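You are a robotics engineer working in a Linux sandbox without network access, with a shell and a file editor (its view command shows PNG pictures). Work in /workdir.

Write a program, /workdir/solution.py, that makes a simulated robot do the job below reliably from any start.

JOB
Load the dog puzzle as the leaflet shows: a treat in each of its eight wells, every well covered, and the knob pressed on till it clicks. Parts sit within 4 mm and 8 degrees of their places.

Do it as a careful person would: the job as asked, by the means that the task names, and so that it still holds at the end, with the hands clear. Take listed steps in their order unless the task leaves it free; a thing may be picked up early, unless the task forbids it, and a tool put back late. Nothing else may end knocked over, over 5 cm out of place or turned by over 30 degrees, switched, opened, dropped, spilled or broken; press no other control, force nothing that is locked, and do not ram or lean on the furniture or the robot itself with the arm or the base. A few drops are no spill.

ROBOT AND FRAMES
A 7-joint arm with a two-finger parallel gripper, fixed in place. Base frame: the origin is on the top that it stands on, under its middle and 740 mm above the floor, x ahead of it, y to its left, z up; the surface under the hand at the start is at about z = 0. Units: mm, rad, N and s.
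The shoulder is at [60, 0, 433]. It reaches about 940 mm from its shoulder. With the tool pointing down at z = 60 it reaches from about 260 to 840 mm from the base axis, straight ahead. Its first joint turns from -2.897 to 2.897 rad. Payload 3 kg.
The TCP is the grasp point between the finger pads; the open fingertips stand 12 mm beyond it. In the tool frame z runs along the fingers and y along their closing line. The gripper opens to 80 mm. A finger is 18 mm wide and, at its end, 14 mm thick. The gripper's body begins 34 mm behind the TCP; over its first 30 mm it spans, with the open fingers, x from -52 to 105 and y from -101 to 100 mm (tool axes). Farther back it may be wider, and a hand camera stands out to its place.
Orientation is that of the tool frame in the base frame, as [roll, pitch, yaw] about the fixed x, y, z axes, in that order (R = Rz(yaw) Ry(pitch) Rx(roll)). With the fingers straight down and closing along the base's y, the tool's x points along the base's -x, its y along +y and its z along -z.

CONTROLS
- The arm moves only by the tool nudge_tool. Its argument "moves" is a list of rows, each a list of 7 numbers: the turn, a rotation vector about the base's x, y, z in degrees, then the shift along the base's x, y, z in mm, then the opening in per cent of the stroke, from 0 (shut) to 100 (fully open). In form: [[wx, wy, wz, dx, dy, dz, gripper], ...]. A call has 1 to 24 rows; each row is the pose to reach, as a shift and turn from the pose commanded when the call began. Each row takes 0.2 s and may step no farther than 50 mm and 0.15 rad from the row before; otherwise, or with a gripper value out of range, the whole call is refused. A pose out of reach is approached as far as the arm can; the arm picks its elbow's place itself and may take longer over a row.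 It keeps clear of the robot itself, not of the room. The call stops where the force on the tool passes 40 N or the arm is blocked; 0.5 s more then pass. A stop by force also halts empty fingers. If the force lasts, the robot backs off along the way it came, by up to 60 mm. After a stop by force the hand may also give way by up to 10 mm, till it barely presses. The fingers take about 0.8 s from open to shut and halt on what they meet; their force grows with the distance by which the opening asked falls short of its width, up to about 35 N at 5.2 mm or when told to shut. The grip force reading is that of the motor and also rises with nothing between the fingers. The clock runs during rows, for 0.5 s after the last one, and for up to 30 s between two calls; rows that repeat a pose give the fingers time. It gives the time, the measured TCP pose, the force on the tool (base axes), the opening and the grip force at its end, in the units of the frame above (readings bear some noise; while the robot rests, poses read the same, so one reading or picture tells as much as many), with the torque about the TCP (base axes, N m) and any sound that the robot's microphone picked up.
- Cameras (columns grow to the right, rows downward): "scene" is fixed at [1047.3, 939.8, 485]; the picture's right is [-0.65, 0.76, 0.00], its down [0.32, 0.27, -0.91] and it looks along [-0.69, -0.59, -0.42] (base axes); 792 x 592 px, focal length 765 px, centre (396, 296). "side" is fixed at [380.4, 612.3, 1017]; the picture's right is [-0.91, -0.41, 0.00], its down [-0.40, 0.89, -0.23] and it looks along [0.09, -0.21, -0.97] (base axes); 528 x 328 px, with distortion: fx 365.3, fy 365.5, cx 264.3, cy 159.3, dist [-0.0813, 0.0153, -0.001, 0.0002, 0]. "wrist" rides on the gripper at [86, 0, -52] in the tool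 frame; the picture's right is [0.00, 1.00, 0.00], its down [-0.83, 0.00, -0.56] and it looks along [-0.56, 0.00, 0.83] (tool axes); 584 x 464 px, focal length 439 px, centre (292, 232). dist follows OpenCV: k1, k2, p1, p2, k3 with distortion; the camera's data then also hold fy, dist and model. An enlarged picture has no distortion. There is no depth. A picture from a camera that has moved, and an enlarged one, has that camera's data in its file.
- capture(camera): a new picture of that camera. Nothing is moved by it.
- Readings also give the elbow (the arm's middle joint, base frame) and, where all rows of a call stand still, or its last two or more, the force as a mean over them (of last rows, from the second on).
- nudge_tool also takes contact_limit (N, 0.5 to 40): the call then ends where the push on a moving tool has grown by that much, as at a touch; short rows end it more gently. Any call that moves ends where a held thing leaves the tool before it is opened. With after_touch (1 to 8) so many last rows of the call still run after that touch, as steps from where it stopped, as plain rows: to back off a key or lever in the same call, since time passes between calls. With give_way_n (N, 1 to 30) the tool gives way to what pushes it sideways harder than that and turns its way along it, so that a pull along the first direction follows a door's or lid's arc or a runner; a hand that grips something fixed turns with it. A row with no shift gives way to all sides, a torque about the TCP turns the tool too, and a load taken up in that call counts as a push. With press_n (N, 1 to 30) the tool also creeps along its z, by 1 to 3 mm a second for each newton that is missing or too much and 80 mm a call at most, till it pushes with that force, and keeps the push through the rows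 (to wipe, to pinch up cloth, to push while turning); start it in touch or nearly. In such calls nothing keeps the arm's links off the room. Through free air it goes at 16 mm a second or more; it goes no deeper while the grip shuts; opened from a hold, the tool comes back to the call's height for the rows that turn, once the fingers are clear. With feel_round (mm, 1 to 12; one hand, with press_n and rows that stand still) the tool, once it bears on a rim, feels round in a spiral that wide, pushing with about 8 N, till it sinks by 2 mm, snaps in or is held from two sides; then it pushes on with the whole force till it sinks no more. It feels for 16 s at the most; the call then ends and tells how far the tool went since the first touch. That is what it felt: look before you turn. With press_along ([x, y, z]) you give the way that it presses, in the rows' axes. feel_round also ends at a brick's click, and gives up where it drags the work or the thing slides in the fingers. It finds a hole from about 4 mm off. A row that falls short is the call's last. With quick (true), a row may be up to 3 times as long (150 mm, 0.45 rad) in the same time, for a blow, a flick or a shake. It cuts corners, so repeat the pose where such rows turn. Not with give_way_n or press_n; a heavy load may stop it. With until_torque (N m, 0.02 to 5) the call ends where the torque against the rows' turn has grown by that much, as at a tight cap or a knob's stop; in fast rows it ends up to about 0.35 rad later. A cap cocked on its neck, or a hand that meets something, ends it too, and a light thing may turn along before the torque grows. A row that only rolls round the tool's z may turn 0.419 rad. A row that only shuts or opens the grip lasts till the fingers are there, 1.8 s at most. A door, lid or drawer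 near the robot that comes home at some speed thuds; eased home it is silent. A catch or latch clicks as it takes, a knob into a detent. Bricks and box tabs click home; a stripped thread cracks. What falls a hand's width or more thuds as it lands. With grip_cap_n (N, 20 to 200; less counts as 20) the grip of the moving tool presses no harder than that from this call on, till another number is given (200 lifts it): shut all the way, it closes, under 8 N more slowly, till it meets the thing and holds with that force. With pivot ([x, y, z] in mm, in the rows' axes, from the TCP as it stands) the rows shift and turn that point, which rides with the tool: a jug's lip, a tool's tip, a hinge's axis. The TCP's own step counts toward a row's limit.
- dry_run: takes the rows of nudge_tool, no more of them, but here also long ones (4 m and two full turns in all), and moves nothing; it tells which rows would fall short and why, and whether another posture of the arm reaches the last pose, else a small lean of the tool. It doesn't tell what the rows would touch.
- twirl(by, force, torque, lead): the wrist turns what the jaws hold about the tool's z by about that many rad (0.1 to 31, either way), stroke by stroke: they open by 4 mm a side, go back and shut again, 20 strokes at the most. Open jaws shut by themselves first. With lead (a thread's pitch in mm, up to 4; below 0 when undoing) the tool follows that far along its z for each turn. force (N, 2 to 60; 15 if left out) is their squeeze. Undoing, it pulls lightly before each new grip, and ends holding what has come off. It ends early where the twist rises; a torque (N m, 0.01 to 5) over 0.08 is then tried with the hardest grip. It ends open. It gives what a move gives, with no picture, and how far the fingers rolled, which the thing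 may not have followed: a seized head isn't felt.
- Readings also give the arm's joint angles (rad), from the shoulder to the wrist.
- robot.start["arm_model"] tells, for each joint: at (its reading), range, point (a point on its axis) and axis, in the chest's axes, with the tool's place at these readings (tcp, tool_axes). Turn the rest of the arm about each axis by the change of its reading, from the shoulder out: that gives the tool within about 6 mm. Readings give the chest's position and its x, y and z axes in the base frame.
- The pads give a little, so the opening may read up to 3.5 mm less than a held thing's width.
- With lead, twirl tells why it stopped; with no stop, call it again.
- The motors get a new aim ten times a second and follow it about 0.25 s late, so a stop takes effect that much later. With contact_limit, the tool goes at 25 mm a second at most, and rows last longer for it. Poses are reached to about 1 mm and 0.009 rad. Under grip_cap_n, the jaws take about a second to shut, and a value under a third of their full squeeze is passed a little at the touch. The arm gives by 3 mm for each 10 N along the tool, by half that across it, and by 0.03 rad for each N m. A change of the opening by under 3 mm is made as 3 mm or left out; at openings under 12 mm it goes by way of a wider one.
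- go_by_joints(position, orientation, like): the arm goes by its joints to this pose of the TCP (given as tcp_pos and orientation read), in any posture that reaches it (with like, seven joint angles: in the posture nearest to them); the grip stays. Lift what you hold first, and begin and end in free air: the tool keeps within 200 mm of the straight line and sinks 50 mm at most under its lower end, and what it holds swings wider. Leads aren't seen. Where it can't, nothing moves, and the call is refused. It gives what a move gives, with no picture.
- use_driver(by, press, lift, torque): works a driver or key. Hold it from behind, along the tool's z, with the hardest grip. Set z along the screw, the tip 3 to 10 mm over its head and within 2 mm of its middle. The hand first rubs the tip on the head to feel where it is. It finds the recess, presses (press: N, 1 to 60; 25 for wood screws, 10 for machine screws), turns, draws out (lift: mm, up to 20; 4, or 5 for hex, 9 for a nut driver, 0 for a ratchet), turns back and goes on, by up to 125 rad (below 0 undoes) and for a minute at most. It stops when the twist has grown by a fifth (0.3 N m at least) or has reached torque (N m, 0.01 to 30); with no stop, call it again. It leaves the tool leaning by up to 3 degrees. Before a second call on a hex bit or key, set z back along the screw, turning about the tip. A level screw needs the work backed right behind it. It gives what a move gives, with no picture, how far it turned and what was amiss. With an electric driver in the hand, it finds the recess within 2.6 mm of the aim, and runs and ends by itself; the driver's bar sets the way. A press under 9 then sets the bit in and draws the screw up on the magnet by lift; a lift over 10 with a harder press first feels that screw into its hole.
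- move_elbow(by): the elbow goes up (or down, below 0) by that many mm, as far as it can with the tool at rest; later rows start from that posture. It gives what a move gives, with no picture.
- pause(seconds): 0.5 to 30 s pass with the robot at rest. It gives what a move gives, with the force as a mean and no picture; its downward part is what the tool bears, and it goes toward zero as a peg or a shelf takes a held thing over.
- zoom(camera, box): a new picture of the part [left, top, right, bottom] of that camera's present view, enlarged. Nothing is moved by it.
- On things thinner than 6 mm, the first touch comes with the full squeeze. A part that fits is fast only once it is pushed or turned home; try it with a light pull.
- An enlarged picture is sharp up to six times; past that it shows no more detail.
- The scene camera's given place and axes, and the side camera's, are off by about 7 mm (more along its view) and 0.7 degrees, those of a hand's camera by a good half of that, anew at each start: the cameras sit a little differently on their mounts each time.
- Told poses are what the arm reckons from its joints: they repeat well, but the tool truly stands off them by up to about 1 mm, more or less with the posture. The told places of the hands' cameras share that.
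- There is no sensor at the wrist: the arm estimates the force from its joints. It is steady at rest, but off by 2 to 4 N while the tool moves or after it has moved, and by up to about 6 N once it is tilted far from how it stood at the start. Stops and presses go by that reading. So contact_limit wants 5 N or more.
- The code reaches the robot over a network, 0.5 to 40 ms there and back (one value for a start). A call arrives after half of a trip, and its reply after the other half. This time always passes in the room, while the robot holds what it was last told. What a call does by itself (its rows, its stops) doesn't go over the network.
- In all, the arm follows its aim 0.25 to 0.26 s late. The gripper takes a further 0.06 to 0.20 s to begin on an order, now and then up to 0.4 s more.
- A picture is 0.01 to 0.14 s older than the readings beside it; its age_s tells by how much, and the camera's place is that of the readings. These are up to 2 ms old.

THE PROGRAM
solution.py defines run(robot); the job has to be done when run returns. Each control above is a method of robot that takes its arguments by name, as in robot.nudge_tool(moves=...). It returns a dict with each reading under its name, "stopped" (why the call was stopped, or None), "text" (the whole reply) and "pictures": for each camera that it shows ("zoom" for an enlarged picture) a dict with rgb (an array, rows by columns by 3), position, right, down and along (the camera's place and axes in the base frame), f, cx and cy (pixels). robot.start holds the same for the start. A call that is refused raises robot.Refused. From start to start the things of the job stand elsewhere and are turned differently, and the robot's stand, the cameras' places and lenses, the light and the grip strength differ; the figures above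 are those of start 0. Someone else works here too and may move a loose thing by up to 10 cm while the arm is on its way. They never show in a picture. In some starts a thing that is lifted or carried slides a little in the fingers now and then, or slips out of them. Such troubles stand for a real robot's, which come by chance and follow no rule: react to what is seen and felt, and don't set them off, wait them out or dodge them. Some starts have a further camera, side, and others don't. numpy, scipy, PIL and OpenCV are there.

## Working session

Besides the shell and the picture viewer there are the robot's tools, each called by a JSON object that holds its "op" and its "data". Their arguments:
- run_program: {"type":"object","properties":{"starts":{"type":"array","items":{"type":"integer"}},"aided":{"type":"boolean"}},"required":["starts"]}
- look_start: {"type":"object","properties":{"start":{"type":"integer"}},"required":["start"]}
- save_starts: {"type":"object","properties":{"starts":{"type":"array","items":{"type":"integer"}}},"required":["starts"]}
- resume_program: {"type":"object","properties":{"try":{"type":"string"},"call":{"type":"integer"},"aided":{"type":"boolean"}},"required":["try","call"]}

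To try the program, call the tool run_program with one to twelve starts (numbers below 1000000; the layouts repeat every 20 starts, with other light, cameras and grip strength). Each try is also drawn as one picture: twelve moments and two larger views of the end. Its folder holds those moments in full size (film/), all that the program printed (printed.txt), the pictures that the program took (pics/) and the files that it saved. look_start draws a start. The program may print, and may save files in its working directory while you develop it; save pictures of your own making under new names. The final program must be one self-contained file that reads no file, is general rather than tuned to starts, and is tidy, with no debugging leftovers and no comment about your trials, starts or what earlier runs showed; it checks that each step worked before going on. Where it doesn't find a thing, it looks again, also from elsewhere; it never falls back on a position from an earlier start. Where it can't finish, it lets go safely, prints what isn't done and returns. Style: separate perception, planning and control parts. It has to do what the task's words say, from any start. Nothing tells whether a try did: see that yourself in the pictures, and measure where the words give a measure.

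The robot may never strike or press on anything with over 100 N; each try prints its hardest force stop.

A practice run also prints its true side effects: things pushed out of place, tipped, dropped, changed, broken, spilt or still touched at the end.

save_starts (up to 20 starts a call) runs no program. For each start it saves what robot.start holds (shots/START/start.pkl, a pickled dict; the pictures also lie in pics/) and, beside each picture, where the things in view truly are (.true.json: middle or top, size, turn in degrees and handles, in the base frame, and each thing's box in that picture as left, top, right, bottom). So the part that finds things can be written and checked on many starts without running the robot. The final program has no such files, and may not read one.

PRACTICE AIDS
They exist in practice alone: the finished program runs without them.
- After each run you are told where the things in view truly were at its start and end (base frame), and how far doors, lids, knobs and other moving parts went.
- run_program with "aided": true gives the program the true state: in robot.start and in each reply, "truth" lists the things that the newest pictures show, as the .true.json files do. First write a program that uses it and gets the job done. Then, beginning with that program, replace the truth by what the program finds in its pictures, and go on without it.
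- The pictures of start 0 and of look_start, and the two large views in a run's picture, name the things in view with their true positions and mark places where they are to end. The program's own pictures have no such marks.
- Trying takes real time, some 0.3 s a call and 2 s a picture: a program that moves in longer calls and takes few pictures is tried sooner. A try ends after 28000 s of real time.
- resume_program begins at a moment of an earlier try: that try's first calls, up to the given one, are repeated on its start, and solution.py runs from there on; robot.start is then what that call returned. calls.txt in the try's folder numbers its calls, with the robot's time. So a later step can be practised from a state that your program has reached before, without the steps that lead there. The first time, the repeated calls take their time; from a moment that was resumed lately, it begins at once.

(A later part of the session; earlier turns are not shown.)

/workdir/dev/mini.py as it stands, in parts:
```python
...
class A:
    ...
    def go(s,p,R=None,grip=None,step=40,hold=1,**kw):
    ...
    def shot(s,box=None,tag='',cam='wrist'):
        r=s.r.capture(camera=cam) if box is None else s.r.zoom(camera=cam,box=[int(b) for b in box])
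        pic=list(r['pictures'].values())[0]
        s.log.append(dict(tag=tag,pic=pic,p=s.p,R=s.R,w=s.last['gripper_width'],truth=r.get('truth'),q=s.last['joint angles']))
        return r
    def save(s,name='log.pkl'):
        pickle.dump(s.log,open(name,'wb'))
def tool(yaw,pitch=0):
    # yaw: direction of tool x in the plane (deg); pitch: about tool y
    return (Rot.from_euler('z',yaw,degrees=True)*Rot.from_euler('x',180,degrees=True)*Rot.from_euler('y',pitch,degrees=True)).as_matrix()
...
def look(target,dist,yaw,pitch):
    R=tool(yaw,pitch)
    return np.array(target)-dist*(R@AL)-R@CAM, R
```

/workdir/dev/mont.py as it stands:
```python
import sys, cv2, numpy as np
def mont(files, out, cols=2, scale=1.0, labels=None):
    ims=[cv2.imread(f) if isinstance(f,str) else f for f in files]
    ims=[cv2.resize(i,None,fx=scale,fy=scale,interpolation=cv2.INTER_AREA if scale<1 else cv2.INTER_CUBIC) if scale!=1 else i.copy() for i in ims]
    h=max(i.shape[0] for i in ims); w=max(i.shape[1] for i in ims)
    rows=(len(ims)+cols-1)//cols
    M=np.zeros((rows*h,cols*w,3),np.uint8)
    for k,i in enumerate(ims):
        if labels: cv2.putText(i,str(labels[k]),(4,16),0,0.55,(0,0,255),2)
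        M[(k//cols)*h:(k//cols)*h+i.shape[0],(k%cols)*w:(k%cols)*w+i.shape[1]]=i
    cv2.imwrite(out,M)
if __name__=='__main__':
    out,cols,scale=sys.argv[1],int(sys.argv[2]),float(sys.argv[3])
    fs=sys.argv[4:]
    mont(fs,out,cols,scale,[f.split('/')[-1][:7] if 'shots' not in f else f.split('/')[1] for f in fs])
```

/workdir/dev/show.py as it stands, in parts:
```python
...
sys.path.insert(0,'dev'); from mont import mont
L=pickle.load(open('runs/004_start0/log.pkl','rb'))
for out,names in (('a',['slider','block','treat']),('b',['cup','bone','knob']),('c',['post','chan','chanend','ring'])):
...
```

View /workdir/dev/img/a.png

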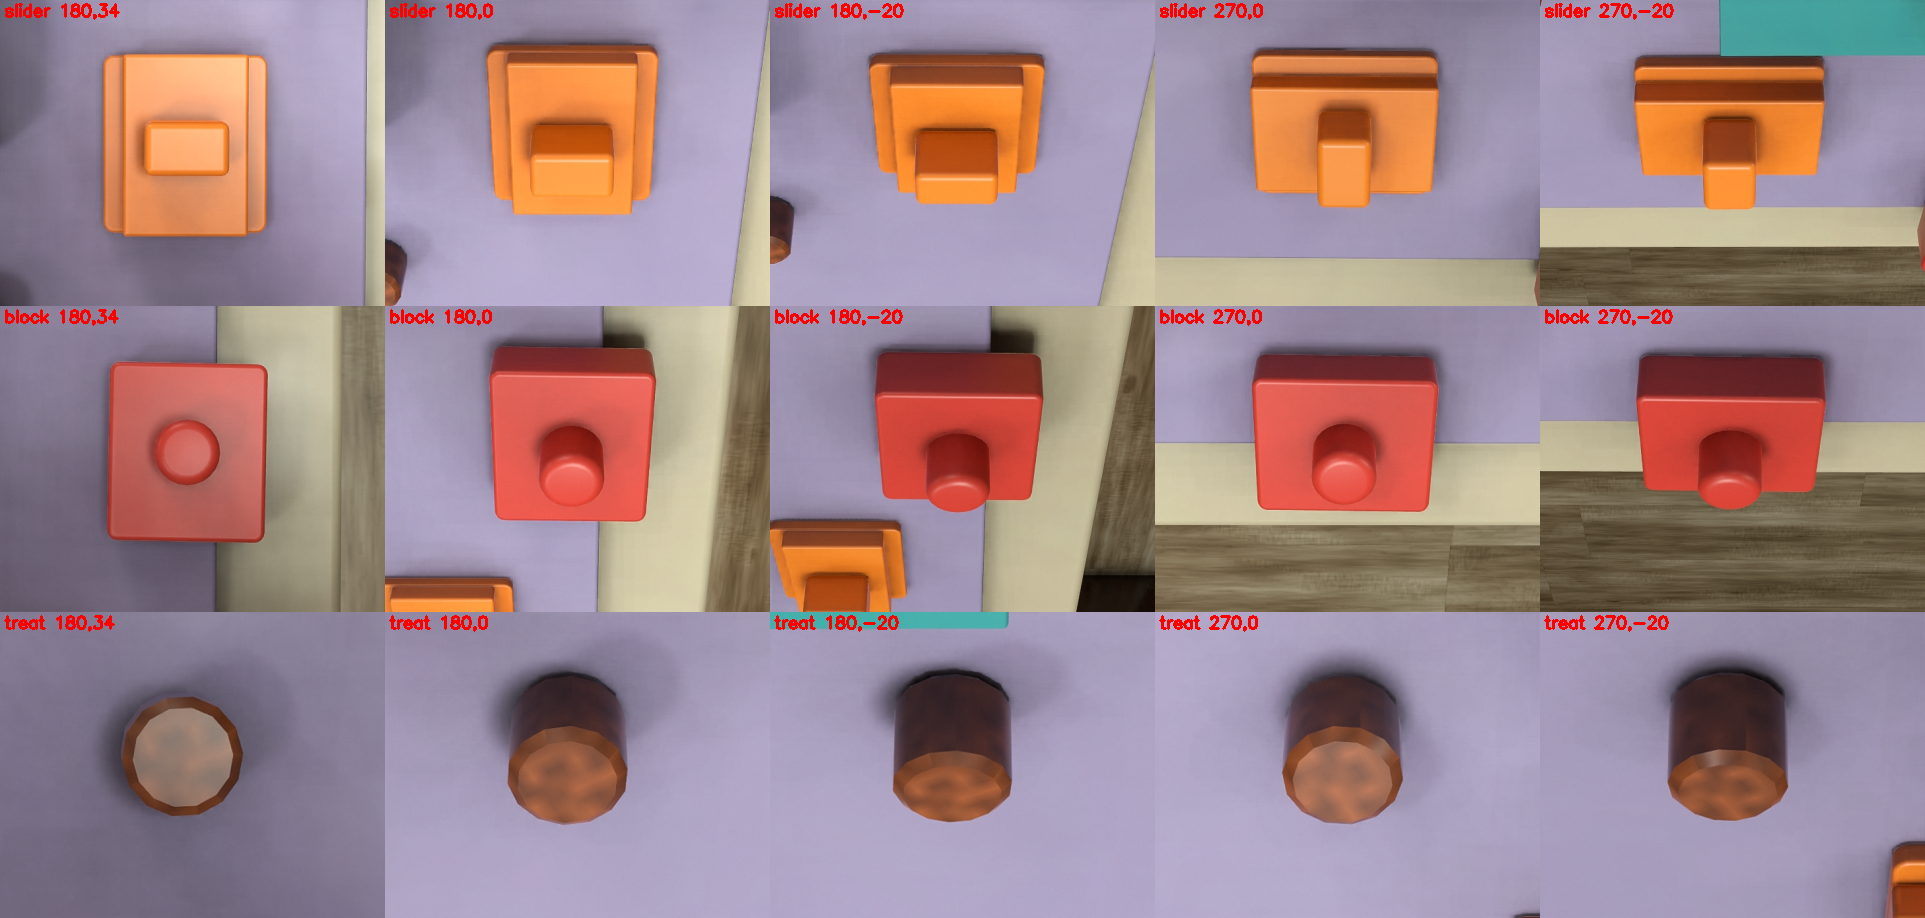

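View /workdir/dev/img/b.png

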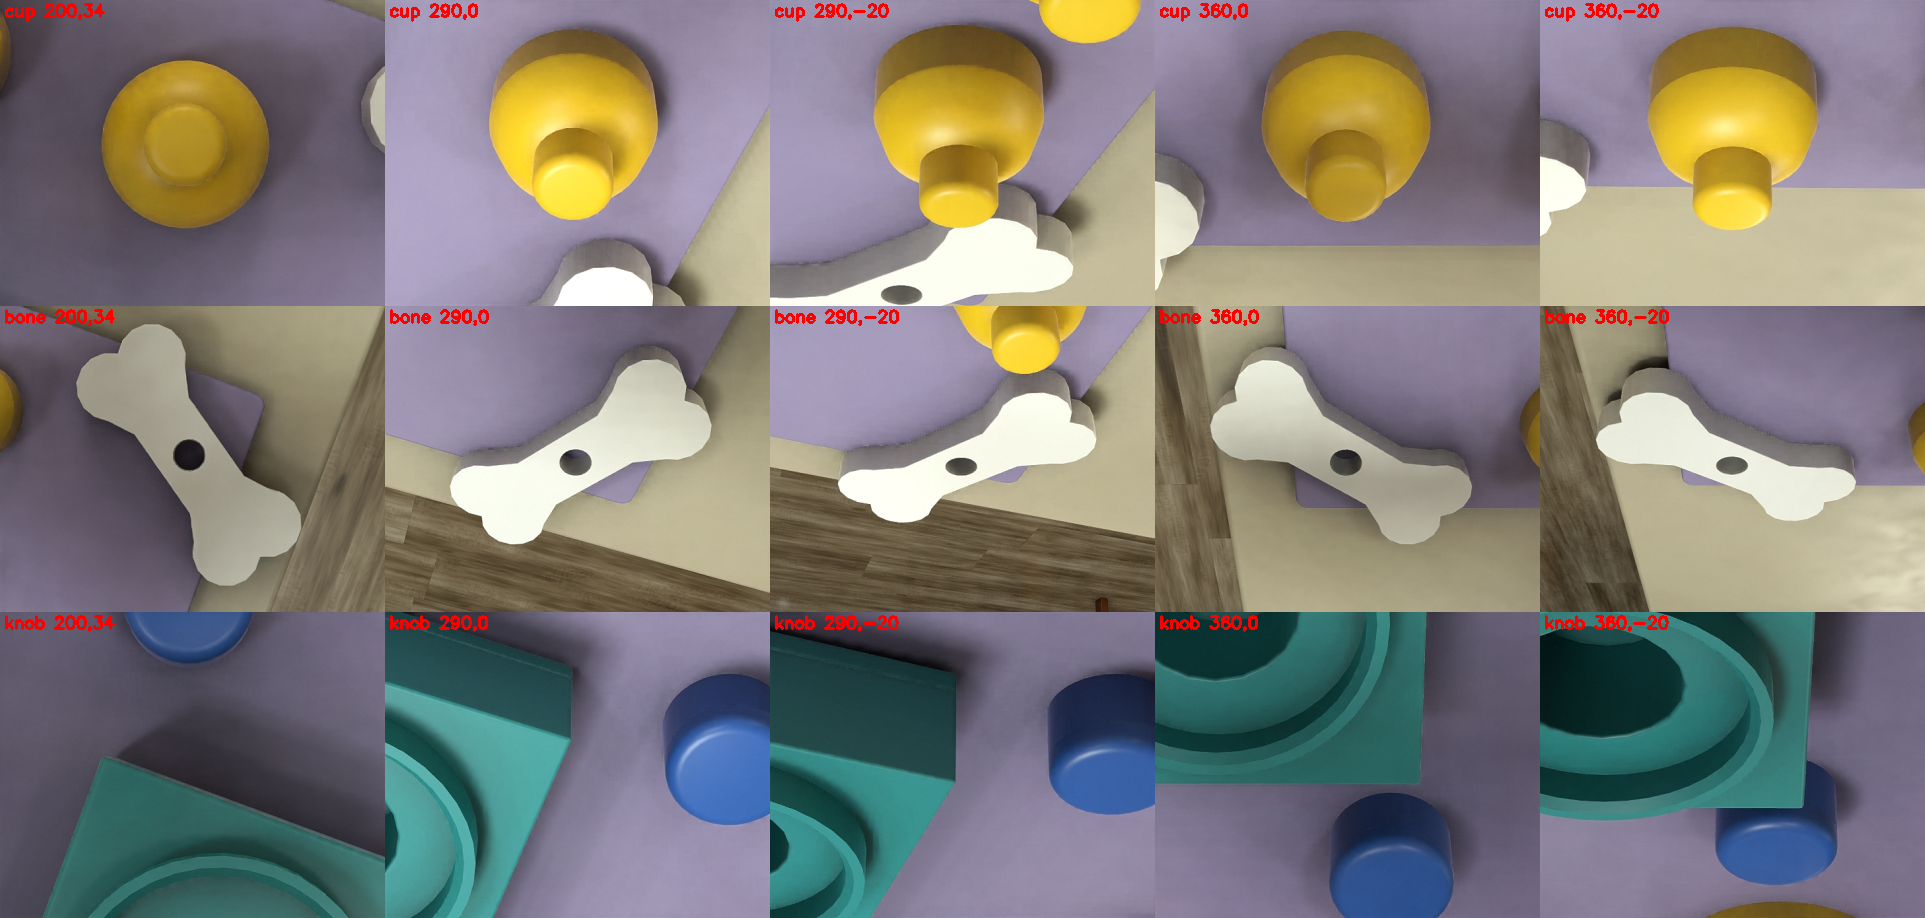

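View /workdir/dev/img/c.png

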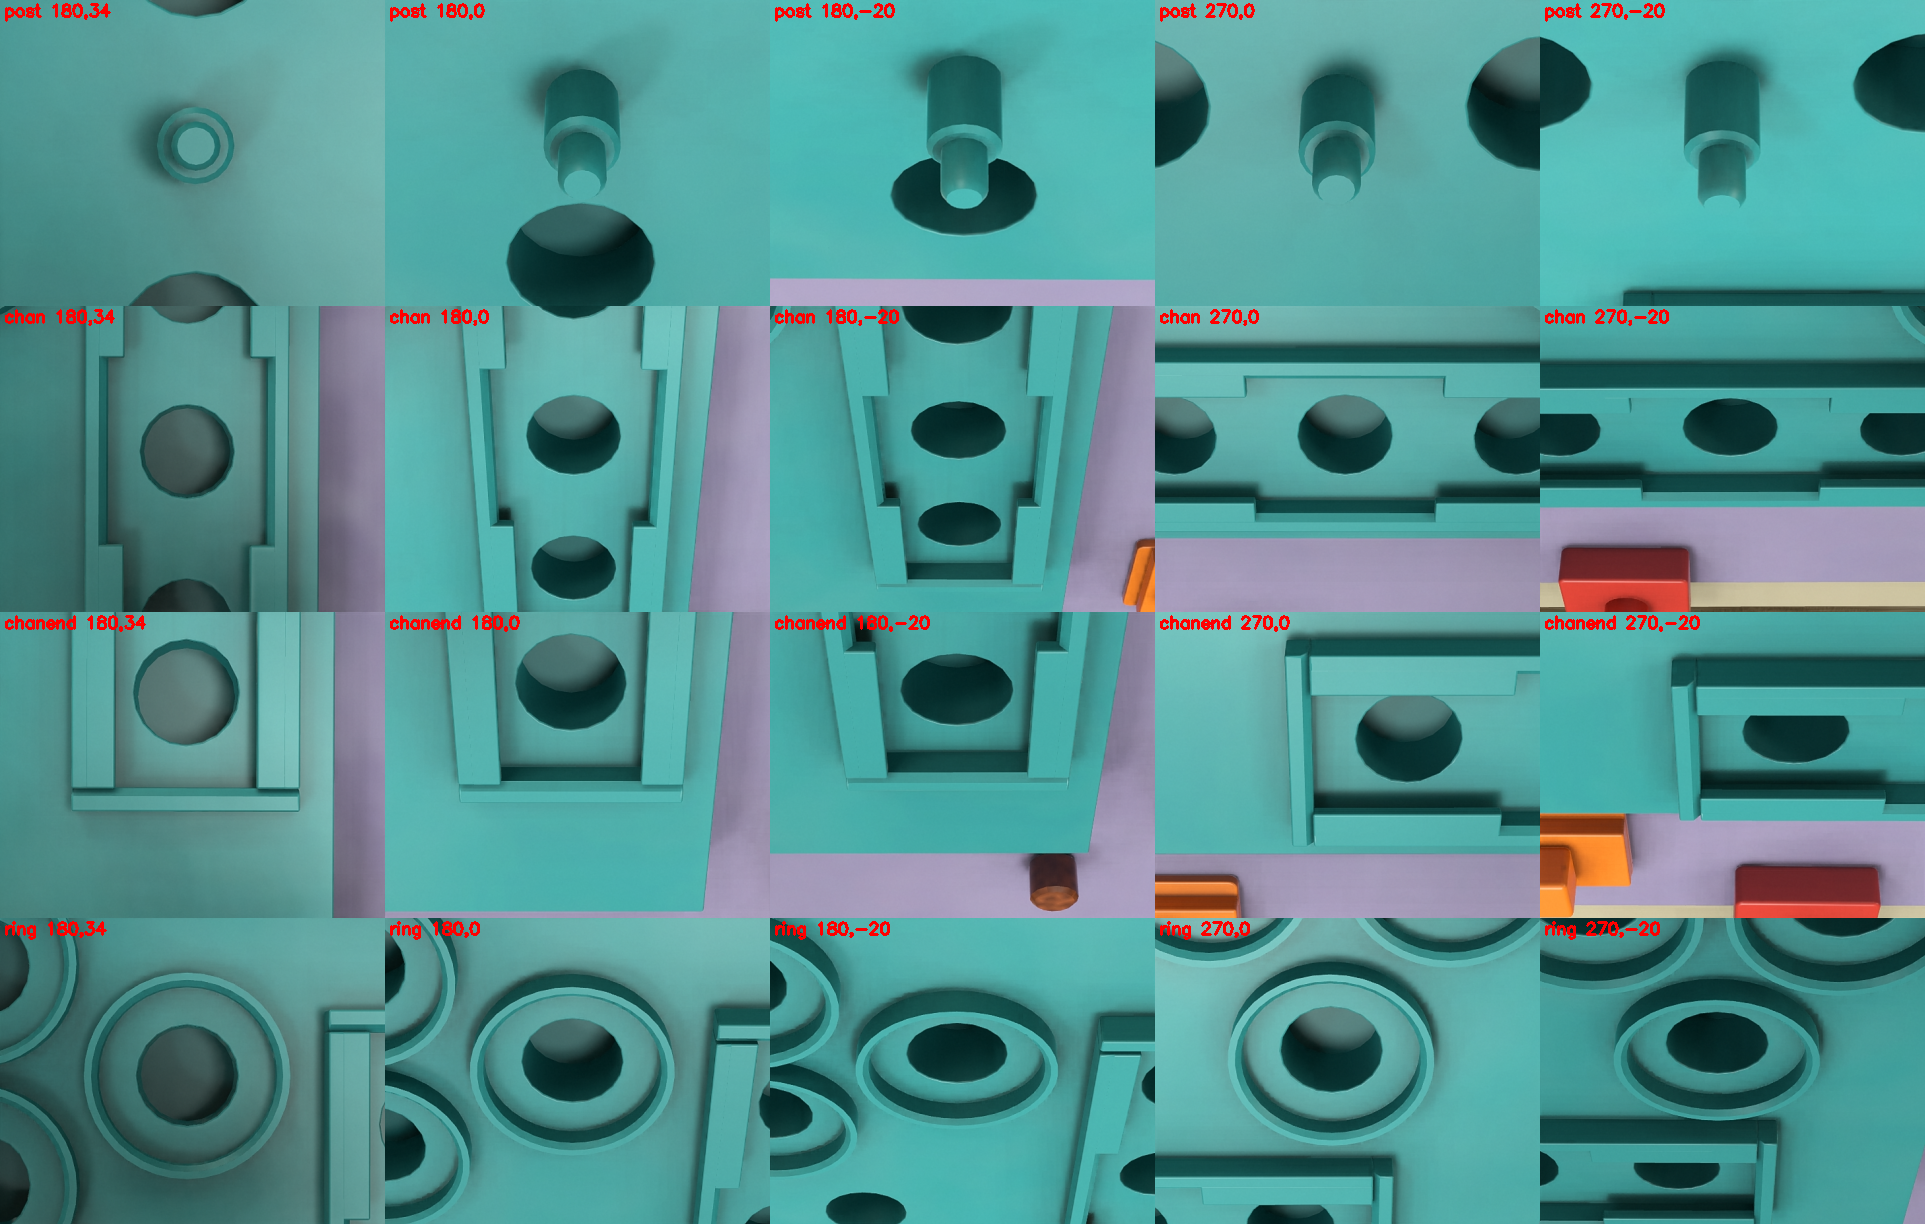

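```bash
cd /workdir; cat dev/mini.py > solution.py; cat >> solution.py <<'EOF'
def zoomcam(a,cam,P,half,tag):
    c=a.r.start['pictures'][cam]
    d=np.array(P)-c['position']; z=d@c['along']
    u=c['cx']+c['f']*(d@c['right'])/z; v=c['cy']+c['f']*(d@c['down'])/z
    h=c['f']*half/z
    H,W=c['rgb'].shape[:2]
    box=[max(0,u-h*1.33),max(0,v-h),min(W,u+h*1.33),min(H,v+h)]
    a.shot(box,tag=tag,cam=cam)
def run(robot):
    a=A(robot)
    P=np.array([540,480,230])
    c=robot.start['pictures']['scene']['position']
    az=np.degrees(np.arctan2(*(c-P)[[1,0]]))
    el=np.degrees(np.arctan2((c-P)[2]-50,np.linalg.norm((c-P)[:2])))
    print(az,el)
    for yaw in (az+180,az+270):
        a.go(P,tool(yaw)); a.go(P,tool(yaw))
        if yaw==az+270:
            R=Rot.from_rotvec(np.radians(el)*tool(yaw)[:,0]).as_matrix()@tool(yaw)
            if (R[:,2]@(c-P))<-50: R=Rot.from_rotvec(-np.radians(el)*tool(yaw)[:,0]).as_matrix()@tool(yaw)
        else:
            R=tool(yaw,el)
            if abs(R[:,2]@(c-P))>150: R=tool(yaw,-el)
        a.go(P,R); a.go(P,R)
        zoomcam(a,'scene',P-a.R[:,2]*90,150,'hand')
        zoomcam(a,'scene',P-a.R[:,2]*20,50,'fingers')
        a.go(P,R,grip=25,hold=6)
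        zoomcam(a,'scene',P-a.R[:,2]*10,35,'fingers25')
        a.shot(tag='w25')
        a.go(P,R,grip=0,hold=6)
        zoomcam(a,'scene',P-a.R[:,2]*10,35,'fingers0')
        a.shot(tag='w0')
        a.grip=100
    a.go([500,380,330],tool(200,0),grip=100)
    for T,yaw,pitch in (([400,60,100],180,34),([500,60,100],180,20),([780,330,30],180,10),([700,330,30],180,20),([100,200,100],360,10),([100,250,100],360,20)):
        p,R=look(T,420 if T[0]<600 else 480,yaw,pitch)
        a.go(p,R); a.go(p,R); a.shot(tag='obst')
    a.shot(cam='scene',tag='scene')
    a.save()
EOF
```

```text
(no output)
```

{"op": "run_program", "data": {"starts": [0]}}

```text
start 0: the program ran to its end; ended at 43 s after 44 calls; force stops 0; side effects: none; picture: runs/005_start0/film.png
truly, at the start (base frame, mm): dog puzzle base middle [410.0, 355.0, 34.0], turned -180.0 degrees; meaty dog treat middle [700.0, 393.0, 8.0], turned -78.0 degrees; meaty dog treat middle [559.0, 230.0, 16.0], turned 13.0 degrees; meaty dog treat middle [520.0, 225.0, 16.0], turned -48.0 degrees; meaty dog treat middle [644.0, 258.0, 16.0], turned -99.0 degrees; meaty dog treat middle [591.0, 448.0, 16.0], turned -171.0 degrees; meaty dog treat middle [610.0, 191.0, 8.0], turned 30.0 degrees; meaty dog treat middle [457.0, 211.0, 8.0], turned 111.0 degrees; meaty dog treat middle [696.0, 286.0, 8.0], turned -86.0 degrees; sliding cover middle [705.0, 507.0, 18.0], turned -60.0 degrees; sliding cover middle [540.0, 508.0, 22.0], turned -180.0 degrees; stop block middle [453.0, 551.0, 24.0], turned -1.0 degrees; hiding cup middle [179.0, 257.0, 30.0], turned -46.0 degrees; hiding cup middle [200.0, 350.0, 30.0], turned -180.0 degrees; hiding cup middle [200.0, 430.0, 30.0], turned -180.0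 degrees; swivel bone middle [184.0, 534.0, 15.0], turned 55.0 degrees
truly, at the end (base frame, mm): dog puzzle base middle [410.0, 355.0, 34.0], turned -180.0 degrees; meaty dog treat middle [700.0, 393.0, 8.0], turned -78.0 degrees; meaty dog treat middle [559.0, 230.0, 16.0], turned 13.0 degrees; meaty dog treat middle [520.0, 225.0, 16.0], turned -48.0 degrees; meaty dog treat middle [644.0, 258.0, 16.0], turned -99.0 degrees; meaty dog treat middle [591.0, 448.0, 16.0], turned -171.0 degrees; meaty dog treat middle [610.0, 191.0, 8.0], turned 30.0 degrees; meaty dog treat middle [457.0, 211.0, 8.0], turned 111.0 degrees; meaty dog treat middle [696.0, 286.0, 8.0], turned -86.0 degrees; sliding cover middle [705.0, 507.0, 18.0], turned -60.0 degrees; sliding cover middle [540.0, 508.0, 22.0], turned -180.0 degrees; stop block middle [453.0, 551.0, 24.0], turned -1.0 degrees; hiding cup middle [179.0, 257.0, 30.0], turned -46.0 degrees; hiding cup middle [200.0, 350.0, 30.0], turned -180.0 degrees; hiding cup middle [200.0, 430.0, 30.0], turned -180.0 degrees; swivel bone middle [184.0, 534.0, 15.0], turned 55.0 degrees
 0.382, -1.332] None [] t 20.1
go [500 380 330] -> [499.8, 379.9, 329.4] err [-0.2 -0.1 -0.6] [ 0.02 -0.12  0.09] F [-0.6, -0.1, -1.2] w 80.0 0.1 q [0.82, 0.216, -0.112, 2.066, 0.03, 0.859, 0.342] None [] t 23.9
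go [440.9  60.  428.6] -> [440.2, 60.7, 428.8] err [-0.74  0.7   0.17] [-0.08  0.09  0.2 ] F [-0.4, 0.2, -1.0] w 80.0 0.1 q [0.482, -0.112, -0.349, 2.162, 0.042, 1.674, 0.136] None [] t 26.4
go [440.9  60.  428.6] -> [441.9, 59.7, 428.6] err [ 0.96 -0.3  -0.03] [-0.17  0.09 -0.21] F [-0.8, 0.6, -1.2] w 80.0 0.0 q [0.48, -0.106, -0.351, 2.157, 0.044, 1.676, 0.138] None [] t 27.3
go [460.2  60.  428.8] -> [460.1, 60.2, 429.0] err [-0.12  0.2   0.23] [-0.19 -0.12  0.1 ] F [-1.9, 0.4, -0.2] w 80.0 0.0 q [0.571, -0.236, -0.415, 2.271, -0.037, 1.429, 0.192] None [] t 28.4
go [460.2  60.  428.8] -> [460.2, 60.1, 428.9] err [-0.02  0.1   0.13] [0.3  0.17 0.1 ] F [-1.4, 0.4, -0.5] w 80.0 0.0 q [0.569, -0.232, -0.417, 2.267, -0.028, 1.435, 0.185] None [] t 29.4
go [659.1 330.  401.6] -> [658.6, 329.8, 400.4] err [-0.53 -0.2  -1.19] [ 0.2  -0.09 -0.01] F [-0.9, -1.6, 0.1] w 80.0 0.0 q [0.651, 0.567, -0.234, 1.326, 0.204, 1.421, 0.396] None [] t 31.9
go [659.1 330.  401.6] -> [659.3, 330.0, 402.2] err [0.17 0.   0.61] [ 0.2  -0.09 -0.01] F [-0.6, -0.9, -0.8] w 80.0 0.0 q [0.649, 0.569, -0.234, 1.319, 0.204, 1.426, 0.396] None [] t 32.8
go [645.5 330.  416.9] -> [645.4, 330.1, 417.7] err [-0.1   0.1   0.76] [-0.3  -0.    0.13] F [-0.9, -0.3, -0.8] w 80.0 0.1 q [0.592, 0.668, -0.202, 1.101, 0.26, 1.709, 0.405] None [] t 33.9
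go [645.5 330.  416.9] -> [645.1, 330.1, 416.4] err [-0.4   0.1  -0.54] [-0.41  0.05  0.13] F [-1.4, -0.4, 0.0] w 80.0 0.1 q [0.592, 0.668, -0.202, 1.103, 0.26, 1.707, 0.405] None [] t 34.9
go [196.3 200.  416.9] -> [197.0, 199.8, 416.7] err [ 0.74 -0.2  -0.17] [-0.43  0.32 -0.07] F [0.4, 0.4, 0.8] w 80.0 0.0 q [1.196, -1.15, -0.108, 2.983, -0.271, 1.253, -1.915] None [] t 40.2
go [196.3 200.  416.9] -> [197.1, 199.7, 416.6] err [ 0.84 -0.3  -0.27] [-0.09 -0.08 -0.13] F [0.1, 0.5, 0.7] w 80.0 0.1 q [1.196, -1.159, -0.106, 2.988, -0.272, 1.25, -1.913] None [] t 41.1
go [139.8 250.  428.8] -> [139.0, 249.6, 428.8] err [-0.78 -0.4   0.03] [ 0.09 -0.23  0.15] F [0.5, 1.4, -0.1] w 80.0 0.1 q [1.312, -1.049, 0.173, 2.93, -0.213, 1.199, -1.669] None [] t 42.2
go [139.8 250.  428.8] -> [139.3, 250.6, 428.9] err [-0.48  0.6   0.13] [ 0.09 -0.11  0.15] F [0.9, 0.5, -0.4] w 80.0 0.0 q [1.311, -1.044, 0.171, 2.929, -0.213, 1.196, -1.669] None [] t 43.1
```

```bash
cd /workdir; python3 - <<'EOF'
import pickle,sys,cv2
sys.path.insert(0,'dev'); from mont import mont
L=pickle.load(open('runs/005_start0/log.pkl','rb'))
S=[L[i] for i in (0,1,2,3,6,7,8,9)]
S=[l for l in L if l['tag'] in('hand','fingers','fingers25')]
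mont([l['pic']['rgb'][...,::-1] for l in S],f'dev/img/a.png',3,0.8,[l['tag'] for l in S])
S=[l for l in L if l['tag'] in('w25','w0','obst')][2:]
mont([l['pic']['rgb'][...,::-1] for l in S],f'dev/img/b.png',4,0.8,[l['tag'] for l in S])
EOF
```

```text
(no output)
```

View /workdir/dev/img/a.png

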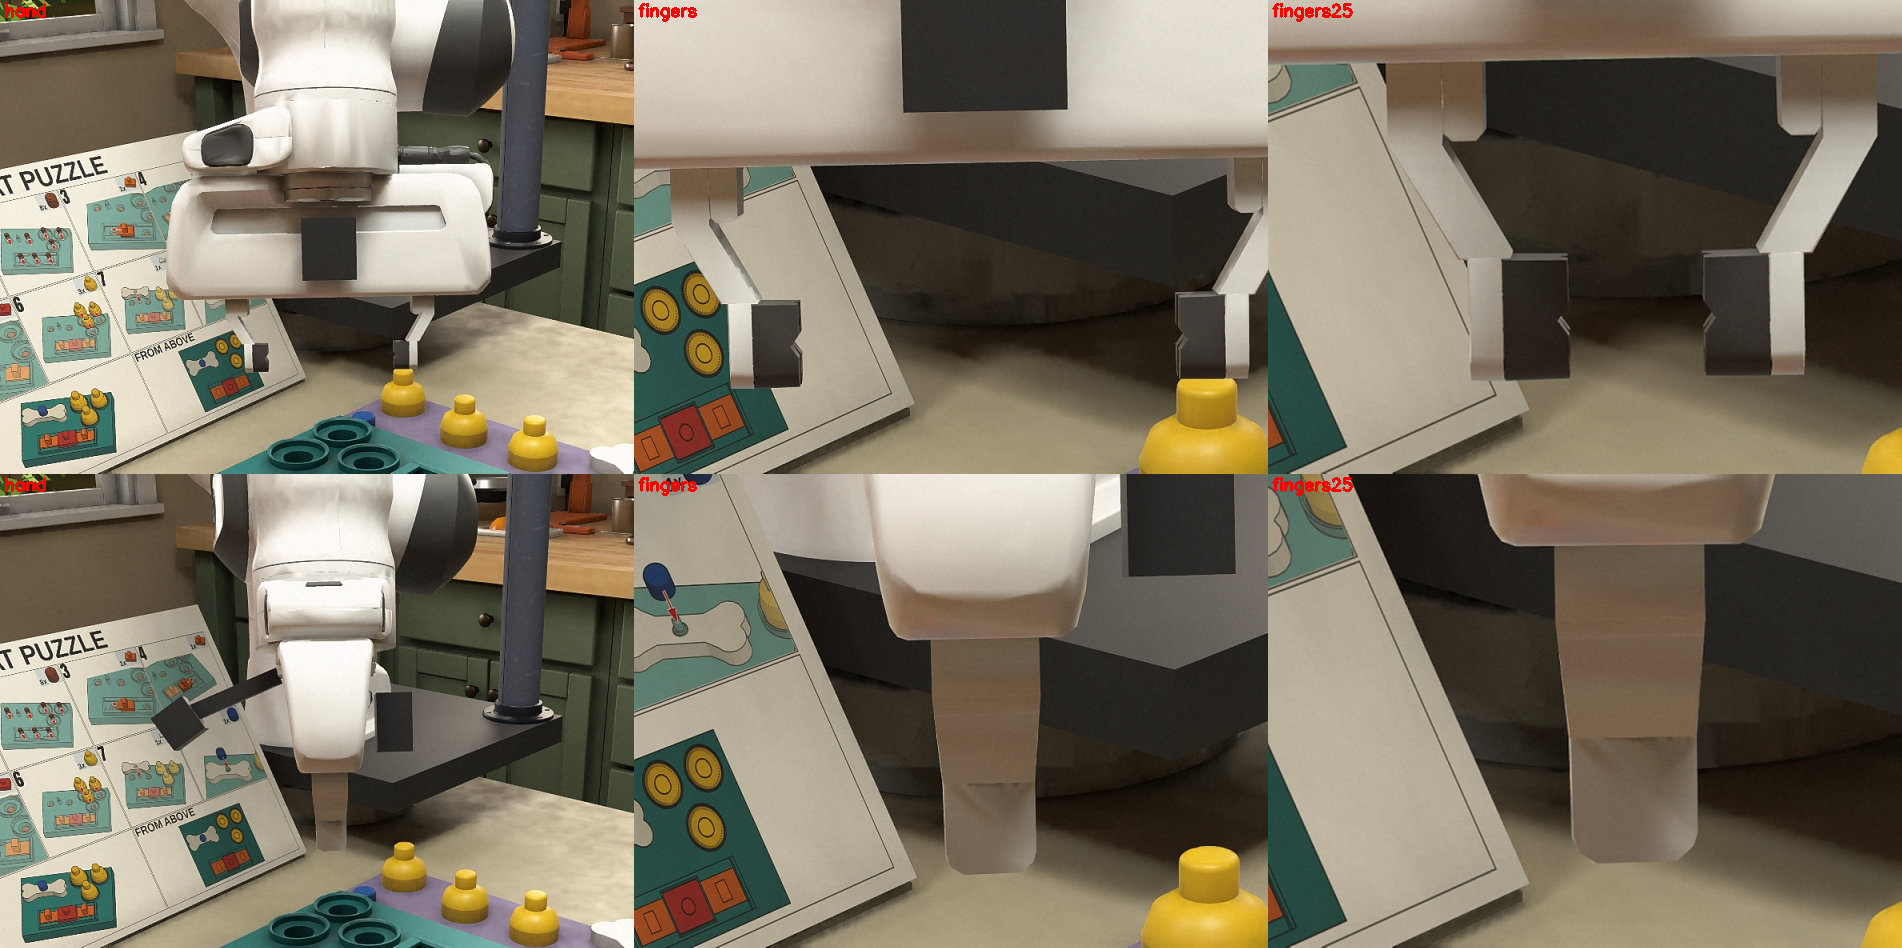

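View /workdir/dev/img/b.png

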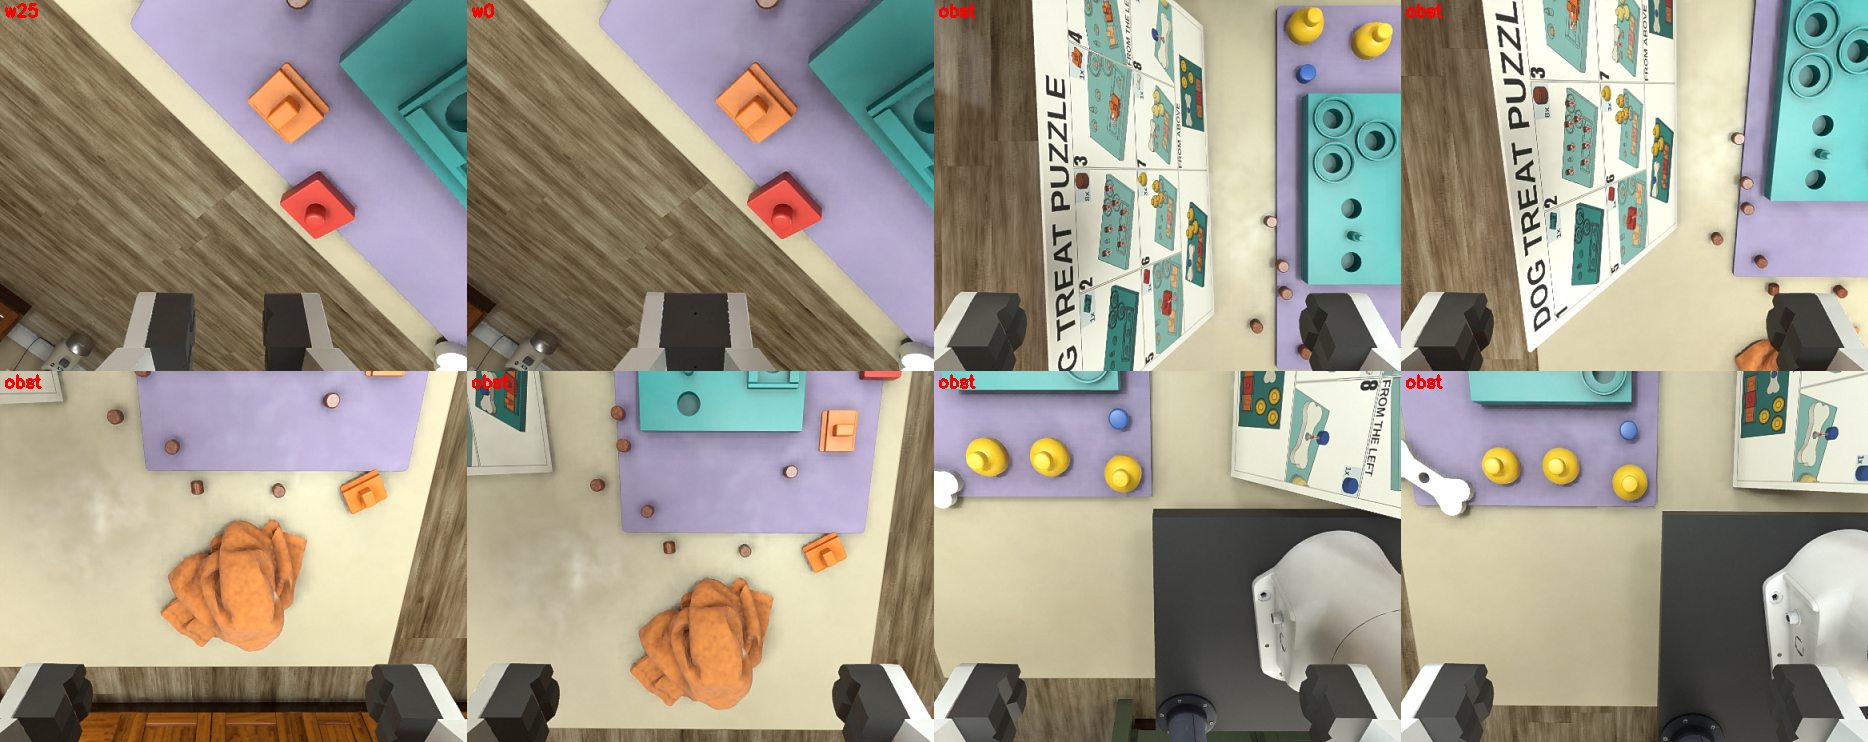

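```bash
cd /workdir; cat > dev/meas.py <<'EOF'
import numpy as np, cv2, pickle
from scipy.spatial.transform import Rotation as Rot
from scipy.optimize import least_squares
from scipy.ndimage import map_coordinates
class Cam:
    def __init__(s,pic,d=np.zeros(6)):
        s.rgb=pic['rgb']; R=np.array([pic['right'],pic['down'],pic['along']],float).T
        U,_,V=np.linalg.svd(R); R=U@V
        s.c=np.array(pic['position'])+R@d[:3]; s.R=R@Rot.from_rotvec(d[3:]).as_matrix()
        s.f=pic['f']; s.pp=np.array([pic['cx'],pic['cy']])-0.5
    def proj(s,P):
        q=(np.asarray(P,float)-s.c)@s.R
        return q[...,:2]/q[...,2:]*s.f+s.pp
    def ray(s,uv):
        uv=np.asarray(uv,float); x=(uv-s.pp)/s.f
        return np.concatenate([x,np.ones(x.shape[:-1]+(1,))],-1)@s.R.T
    def onz(s,uv,z):
        r=s.ray(uv); return s.c+r*((z-s.c[2])/r[...,2:])
def search(img,uv,n,rng):
    t=np.arange(-rng,rng+0.01,0.25)
    P=uv[:,None]+t[None,:,None]*n[:,None]
    I=np.stack([map_coordinates(img[...,c],[P[...,1],P[...,0]],order=1,mode='nearest') for c in range(3)],-1)
    g=np.linalg.norm(I[:,6:]-I[:,:-6],axis=-1); tt=t[3:-3]
    k=np.clip(g.argmax(1),2,len(tt)-3); i=np.arange(len(k))
    a,b,c=g[i,k-2],g[i,k],g[i,k+2]
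    off=np.clip(0.5*(a-c)/np.minimum(a-2*b+c,-1e-6),-1,1)*0.5
    return tt[k]+off,b
EOF
cat > dev/ba0.py <<'EOF'
import sys; sys.path.insert(0,'dev')
from meas import *
L=pickle.load(open('runs/003_start0/log.pkl','rb'))
for s in range(20):
    st=pickle.load(open(f'shots/{s}/start.pkl','rb')); w=st['pictures']['wrist']; R=Rot.from_euler('xyz',st['orientation']).as_matrix()
    if s<6: print(s,np.round((w['position']-st['tcp_pos'])@R,1),np.round(w['along']@R,4),{k:v for k,v in w.items() if k in('f','cx','cy','dist','fy')},[ (c,'dist' in p) for c,p in st['pictures'].items()])
    assert 'dist' not in w
W0=np.array([[-101,40],[-27,40],[36,65.5],[96.6,65.5],[66,8],[-52.5,-59.5],[0,-59.5],[52.5,-59.5]])
# params: handeye6, base x y z yaw, wells 16, r, halfx, halfy, pp offset
x0=np.r_[np.zeros(6),410,355,34,np.pi,W0.ravel(),14,132,100,0,0]
a=np.linspace(0,2*np.pi,40,endpoint=False)
def model(x):
    W=x[10:26].reshape(8,2); r,hx,hy=x[26:29]
    P=[np.c_[w[0]+r*np.cos(a),w[1]+r*np.sin(a),0*a] for w in W]; T=[np.c_[-np.sin(a),np.cos(a),0*a]]*8
    t=np.linspace(-.95,.95,40)
    for sx in(-1,1):
        P+=[np.c_[0*t+sx*hx,t*hy,0*t],np.c_[t*hx,0*t+sx*hy,0*t]]; T+=[np.c_[0*t,0*t+1,0*t],np.c_[0*t+1,0*t,0*t]]
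    R=Rot.from_euler('z',x[9]).as_matrix()
    return np.vstack(P)@R.T+x[6:9],np.vstack(T)@R.T
x=x0.copy()
full=[l for l in L if l['pic']['f']<440]
for it,(S,rng) in enumerate([(full,10),(full,6),(full,4),(full,3),(L,5),(L,3),(L,3)]):
    obs=[]
    P,T=model(x)
    for l in S:
        c=Cam(l['pic'],x[:6]); uv=c.proj(P); t=c.proj(P+T*0.1)-uv; t/=np.linalg.norm(t,axis=1)[:,None]; n=np.c_[-t[:,1],t[:,0]]
        ok=(uv[:,0]>12)&(uv[:,0]<572)&(uv[:,1]>12)&(uv[:,1]<452)
        if ok.sum()==0: continue
        d,g=search(l['pic']['rgb'].astype(float),uv[ok],n[ok],rng)
        i=np.where(ok)[0][g>15]
        obs.append((l,i,uv[i]+d[g>15,None]*n[i],n[i]))
    def res(x):
        P,_=model(x)
        r=[((Cam(l['pic'],x[:6]).proj(P[i])+x[29:31]-m)*n).sum(1)*439/l['pic']['f'] for l,i,m,n in obs]
        return np.concatenate(r+[x[29:31]*1000])
    r=least_squares(res,x,loss='cauchy',f_scale=0.5,x_scale='jac'); x=r.x
    print(it,np.median(abs(r.fun)),np.round(x[:3],2),np.round(np.degrees(x[3:6]),3),np.round(x[6:9],2),np.degrees(x[9]),np.round(x[26:],2))
print(np.round(x[10:26].reshape(8,2),2))
np.save('dev/he0.npy',x[:6])
EOF
python3 dev/ba0.py
```

```text
0 [ 86.5  -0.3 -51.9] [-0.5622  0.0011  0.827 ] {'f': 439.3, 'cx': 292.0, 'cy': 232.0} [('scene', False), ('wrist', False), ('side', True)]
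1 [ 86.7   0.2 -51.8] [-0.5628  0.0009  0.8266] {'f': 439.3, 'cx': 292.0, 'cy': 232.0} [('scene', False), ('wrist', False), ('side', True)]
2 [ 86.4   0.4 -51.5] [-0.5628 -0.0015  0.8267] {'f': 439.3, 'cx': 292.0, 'cy': 232.0} [('scene', False), ('wrist', False), ('side', True)]
3 [ 86.3   0.3 -52.2] [-0.5625 -0.0017  0.8268] {'f': 439.3, 'cx': 292.0, 'cy': 232.0} [('scene', False), ('wrist', False), ('side', True)]
4 [ 86.2  -0.1 -52.3] [-5.609e-01 -6.000e-04  8.279e-01] {'f': 439.3, 'cx': 292.0, 'cy': 232.0} [('scene', False), ('wrist', False), ('side', True)]
5 [ 86.5   0.2 -52.2] [-5.608e-01 -8.000e-04  8.279e-01] {'f': 439.3, 'cx': 292.0, 'cy': 232.0} [('scene', False), ('wrist', False), ('side', True)]
0 0.24723236716898217 [1.33 0.99 1.95] [-0.374  0.034 -0.371] [409.73 354.41  34.18] 180.194815823177 [ 13.74 131.52  99.49   0.    -0.  ]
1 0.17195212902228668 [1.35 0.82 1.88] [-0.4    0.029 -0.287] [409.72 354.39  34.12] 180.11720832571515 [ 14.02 131.58  99.55  -0.    -0.  ]
2 0.17420182951276367 [1.35 0.82 1.91] [-0.4    0.029 -0.293] [409.72 354.39  34.12] 180.12353437047565 [ 14.02 131.57  99.54  -0.    -0.  ]
3 0.17365899127030127 [1.36 0.83 1.91] [-0.399  0.028 -0.295] [409.72 354.39  34.12] 180.12542865077506 [ 14.02 131.58  99.54  -0.    -0.  ]
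4 0.16391607934470637 [1.12 0.73 1.88] [-0.413  0.068 -0.358] [409.7  354.38  34.1 ] 180.20360887859496 [ 14.06 131.61  99.56   0.     0.  ]
5 0.16377990040127954 [1.12 0.73 1.86] [-0.413  0.069 -0.364] [409.7  354.38  34.1 ] 180.2097976322794 [ 14.06 131.61  99.57   0.     0.  ]
6 0.16393259497692997 [1.12 0.73 1.87] [-0.413  0.069 -0.364] [409.7  354.38  34.1 ] 180.20984827446804 [ 14.06 131.61  99.57   0.     0.  ]
[[-1.0078e+02  3.9910e+01]
 [-2.6880e+01  3.9900e+01]
 [ 3.5980e+01  6.5880e+01]
 [ 9.6890e+01  6.5850e+01]
 [ 6.6440e+01  7.9500e+00]
 [-5.2630e+01 -5.9840e+01]
 [ 5.0000e-02 -5.9870e+01]
 [ 5.2760e+01 -5.9880e+01]]
```

```bash
cd /workdir; cat > dev/ortho.py <<'EOF'
import sys; sys.path.insert(0,'dev')
from meas import *
from mont import mont
L=pickle.load(open('runs/004_start0/log.pkl','rb')); he=np.load('dev/he0.npy')
D={l['tag']:l for l in L}
def plane(tag,o,ex,ey,half,s=8,step=5):
    c=Cam(D[tag]['pic'],he); g=np.arange(-half*s,half*s+1)/s
    X,Y=np.meshgrid(g,-g); P=np.array(o)+X[...,None]*np.array(ex)+Y[...,None]*np.array(ey)
    uv=c.proj(P).astype(np.float32); im=cv2.remap(c.rgb[...,::-1].copy(),uv[...,0],uv[...,1],cv2.INTER_CUBIC)
    ov=im.copy()
    for k in range(-(half//step)*step,half+1,step):
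        p=int((k+half)*s); col=(0,0,0) if k%10==0 else (255,255,255)
        cv2.line(ov,(p,0),(p,9999),col); cv2.line(ov,(0,p),(9999,p),col)
    im=cv2.addWeighted(im,0.75,ov,0.25,0)
    for k in range(-(half//10)*10,half+1,10):
        p=int((k+half)*s); cv2.putText(im,str(k),(p+2,im.shape[0]-4),0,0.4,(0,0,255)); cv2.putText(im,str(-k),(2,p-2),0,0.4,(0,0,255))
    return im
if __name__=='__main__':
    a=np.radians(55)
    ims=[plane('bone 200,34',[184,534,22],[np.cos(a),np.sin(a),0],[-np.sin(a),np.cos(a),0],66,s=12)[380:-380]]
    cv2.imwrite('dev/img/a.png',ims[0])
    for l in L[:8]: print(l['tag'],l['pic']['position'],l['pic']['along'],l['p'])
EOF
python3 dev/ortho.py
```

```text
slider 180,34 full [523.5 501.1 284.9] [ 2.160e-02 -7.000e-04 -9.998e-01] [568.1 501.  194.3]
slider 180,34 [523.5 501.1 284.9] [ 2.160e-02 -7.000e-04 -9.998e-01] [568.1 501.  194.3]
slider 180,0 full [393.9 507.9 234.6] [ 0.5646  0.0027 -0.8254] [480.3 508.1 183.1]
slider 180,0 [393.9 507.9 234.6] [ 0.5646  0.0027 -0.8254] [480.3 508.1 183.1]
slider 180,-20 full [296.9 507.9 195.4] [ 0.8099 -0.0048 -0.5866] [395.8 507.7 176.1]
slider 180,-20 [296.9 507.9 195.4] [ 0.8098 -0.0048 -0.5866] [395.8 507.7 176.1]
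slider 270,0 full [539.9 361.8 235.1] [-6.000e-04  5.641e-01 -8.257e-01] [539.9 448.5 183.3]
slider 270,0 [540.  361.8 235.1] [-6.000e-04  5.641e-01 -8.257e-01] [539.9 448.5 183.3]
```

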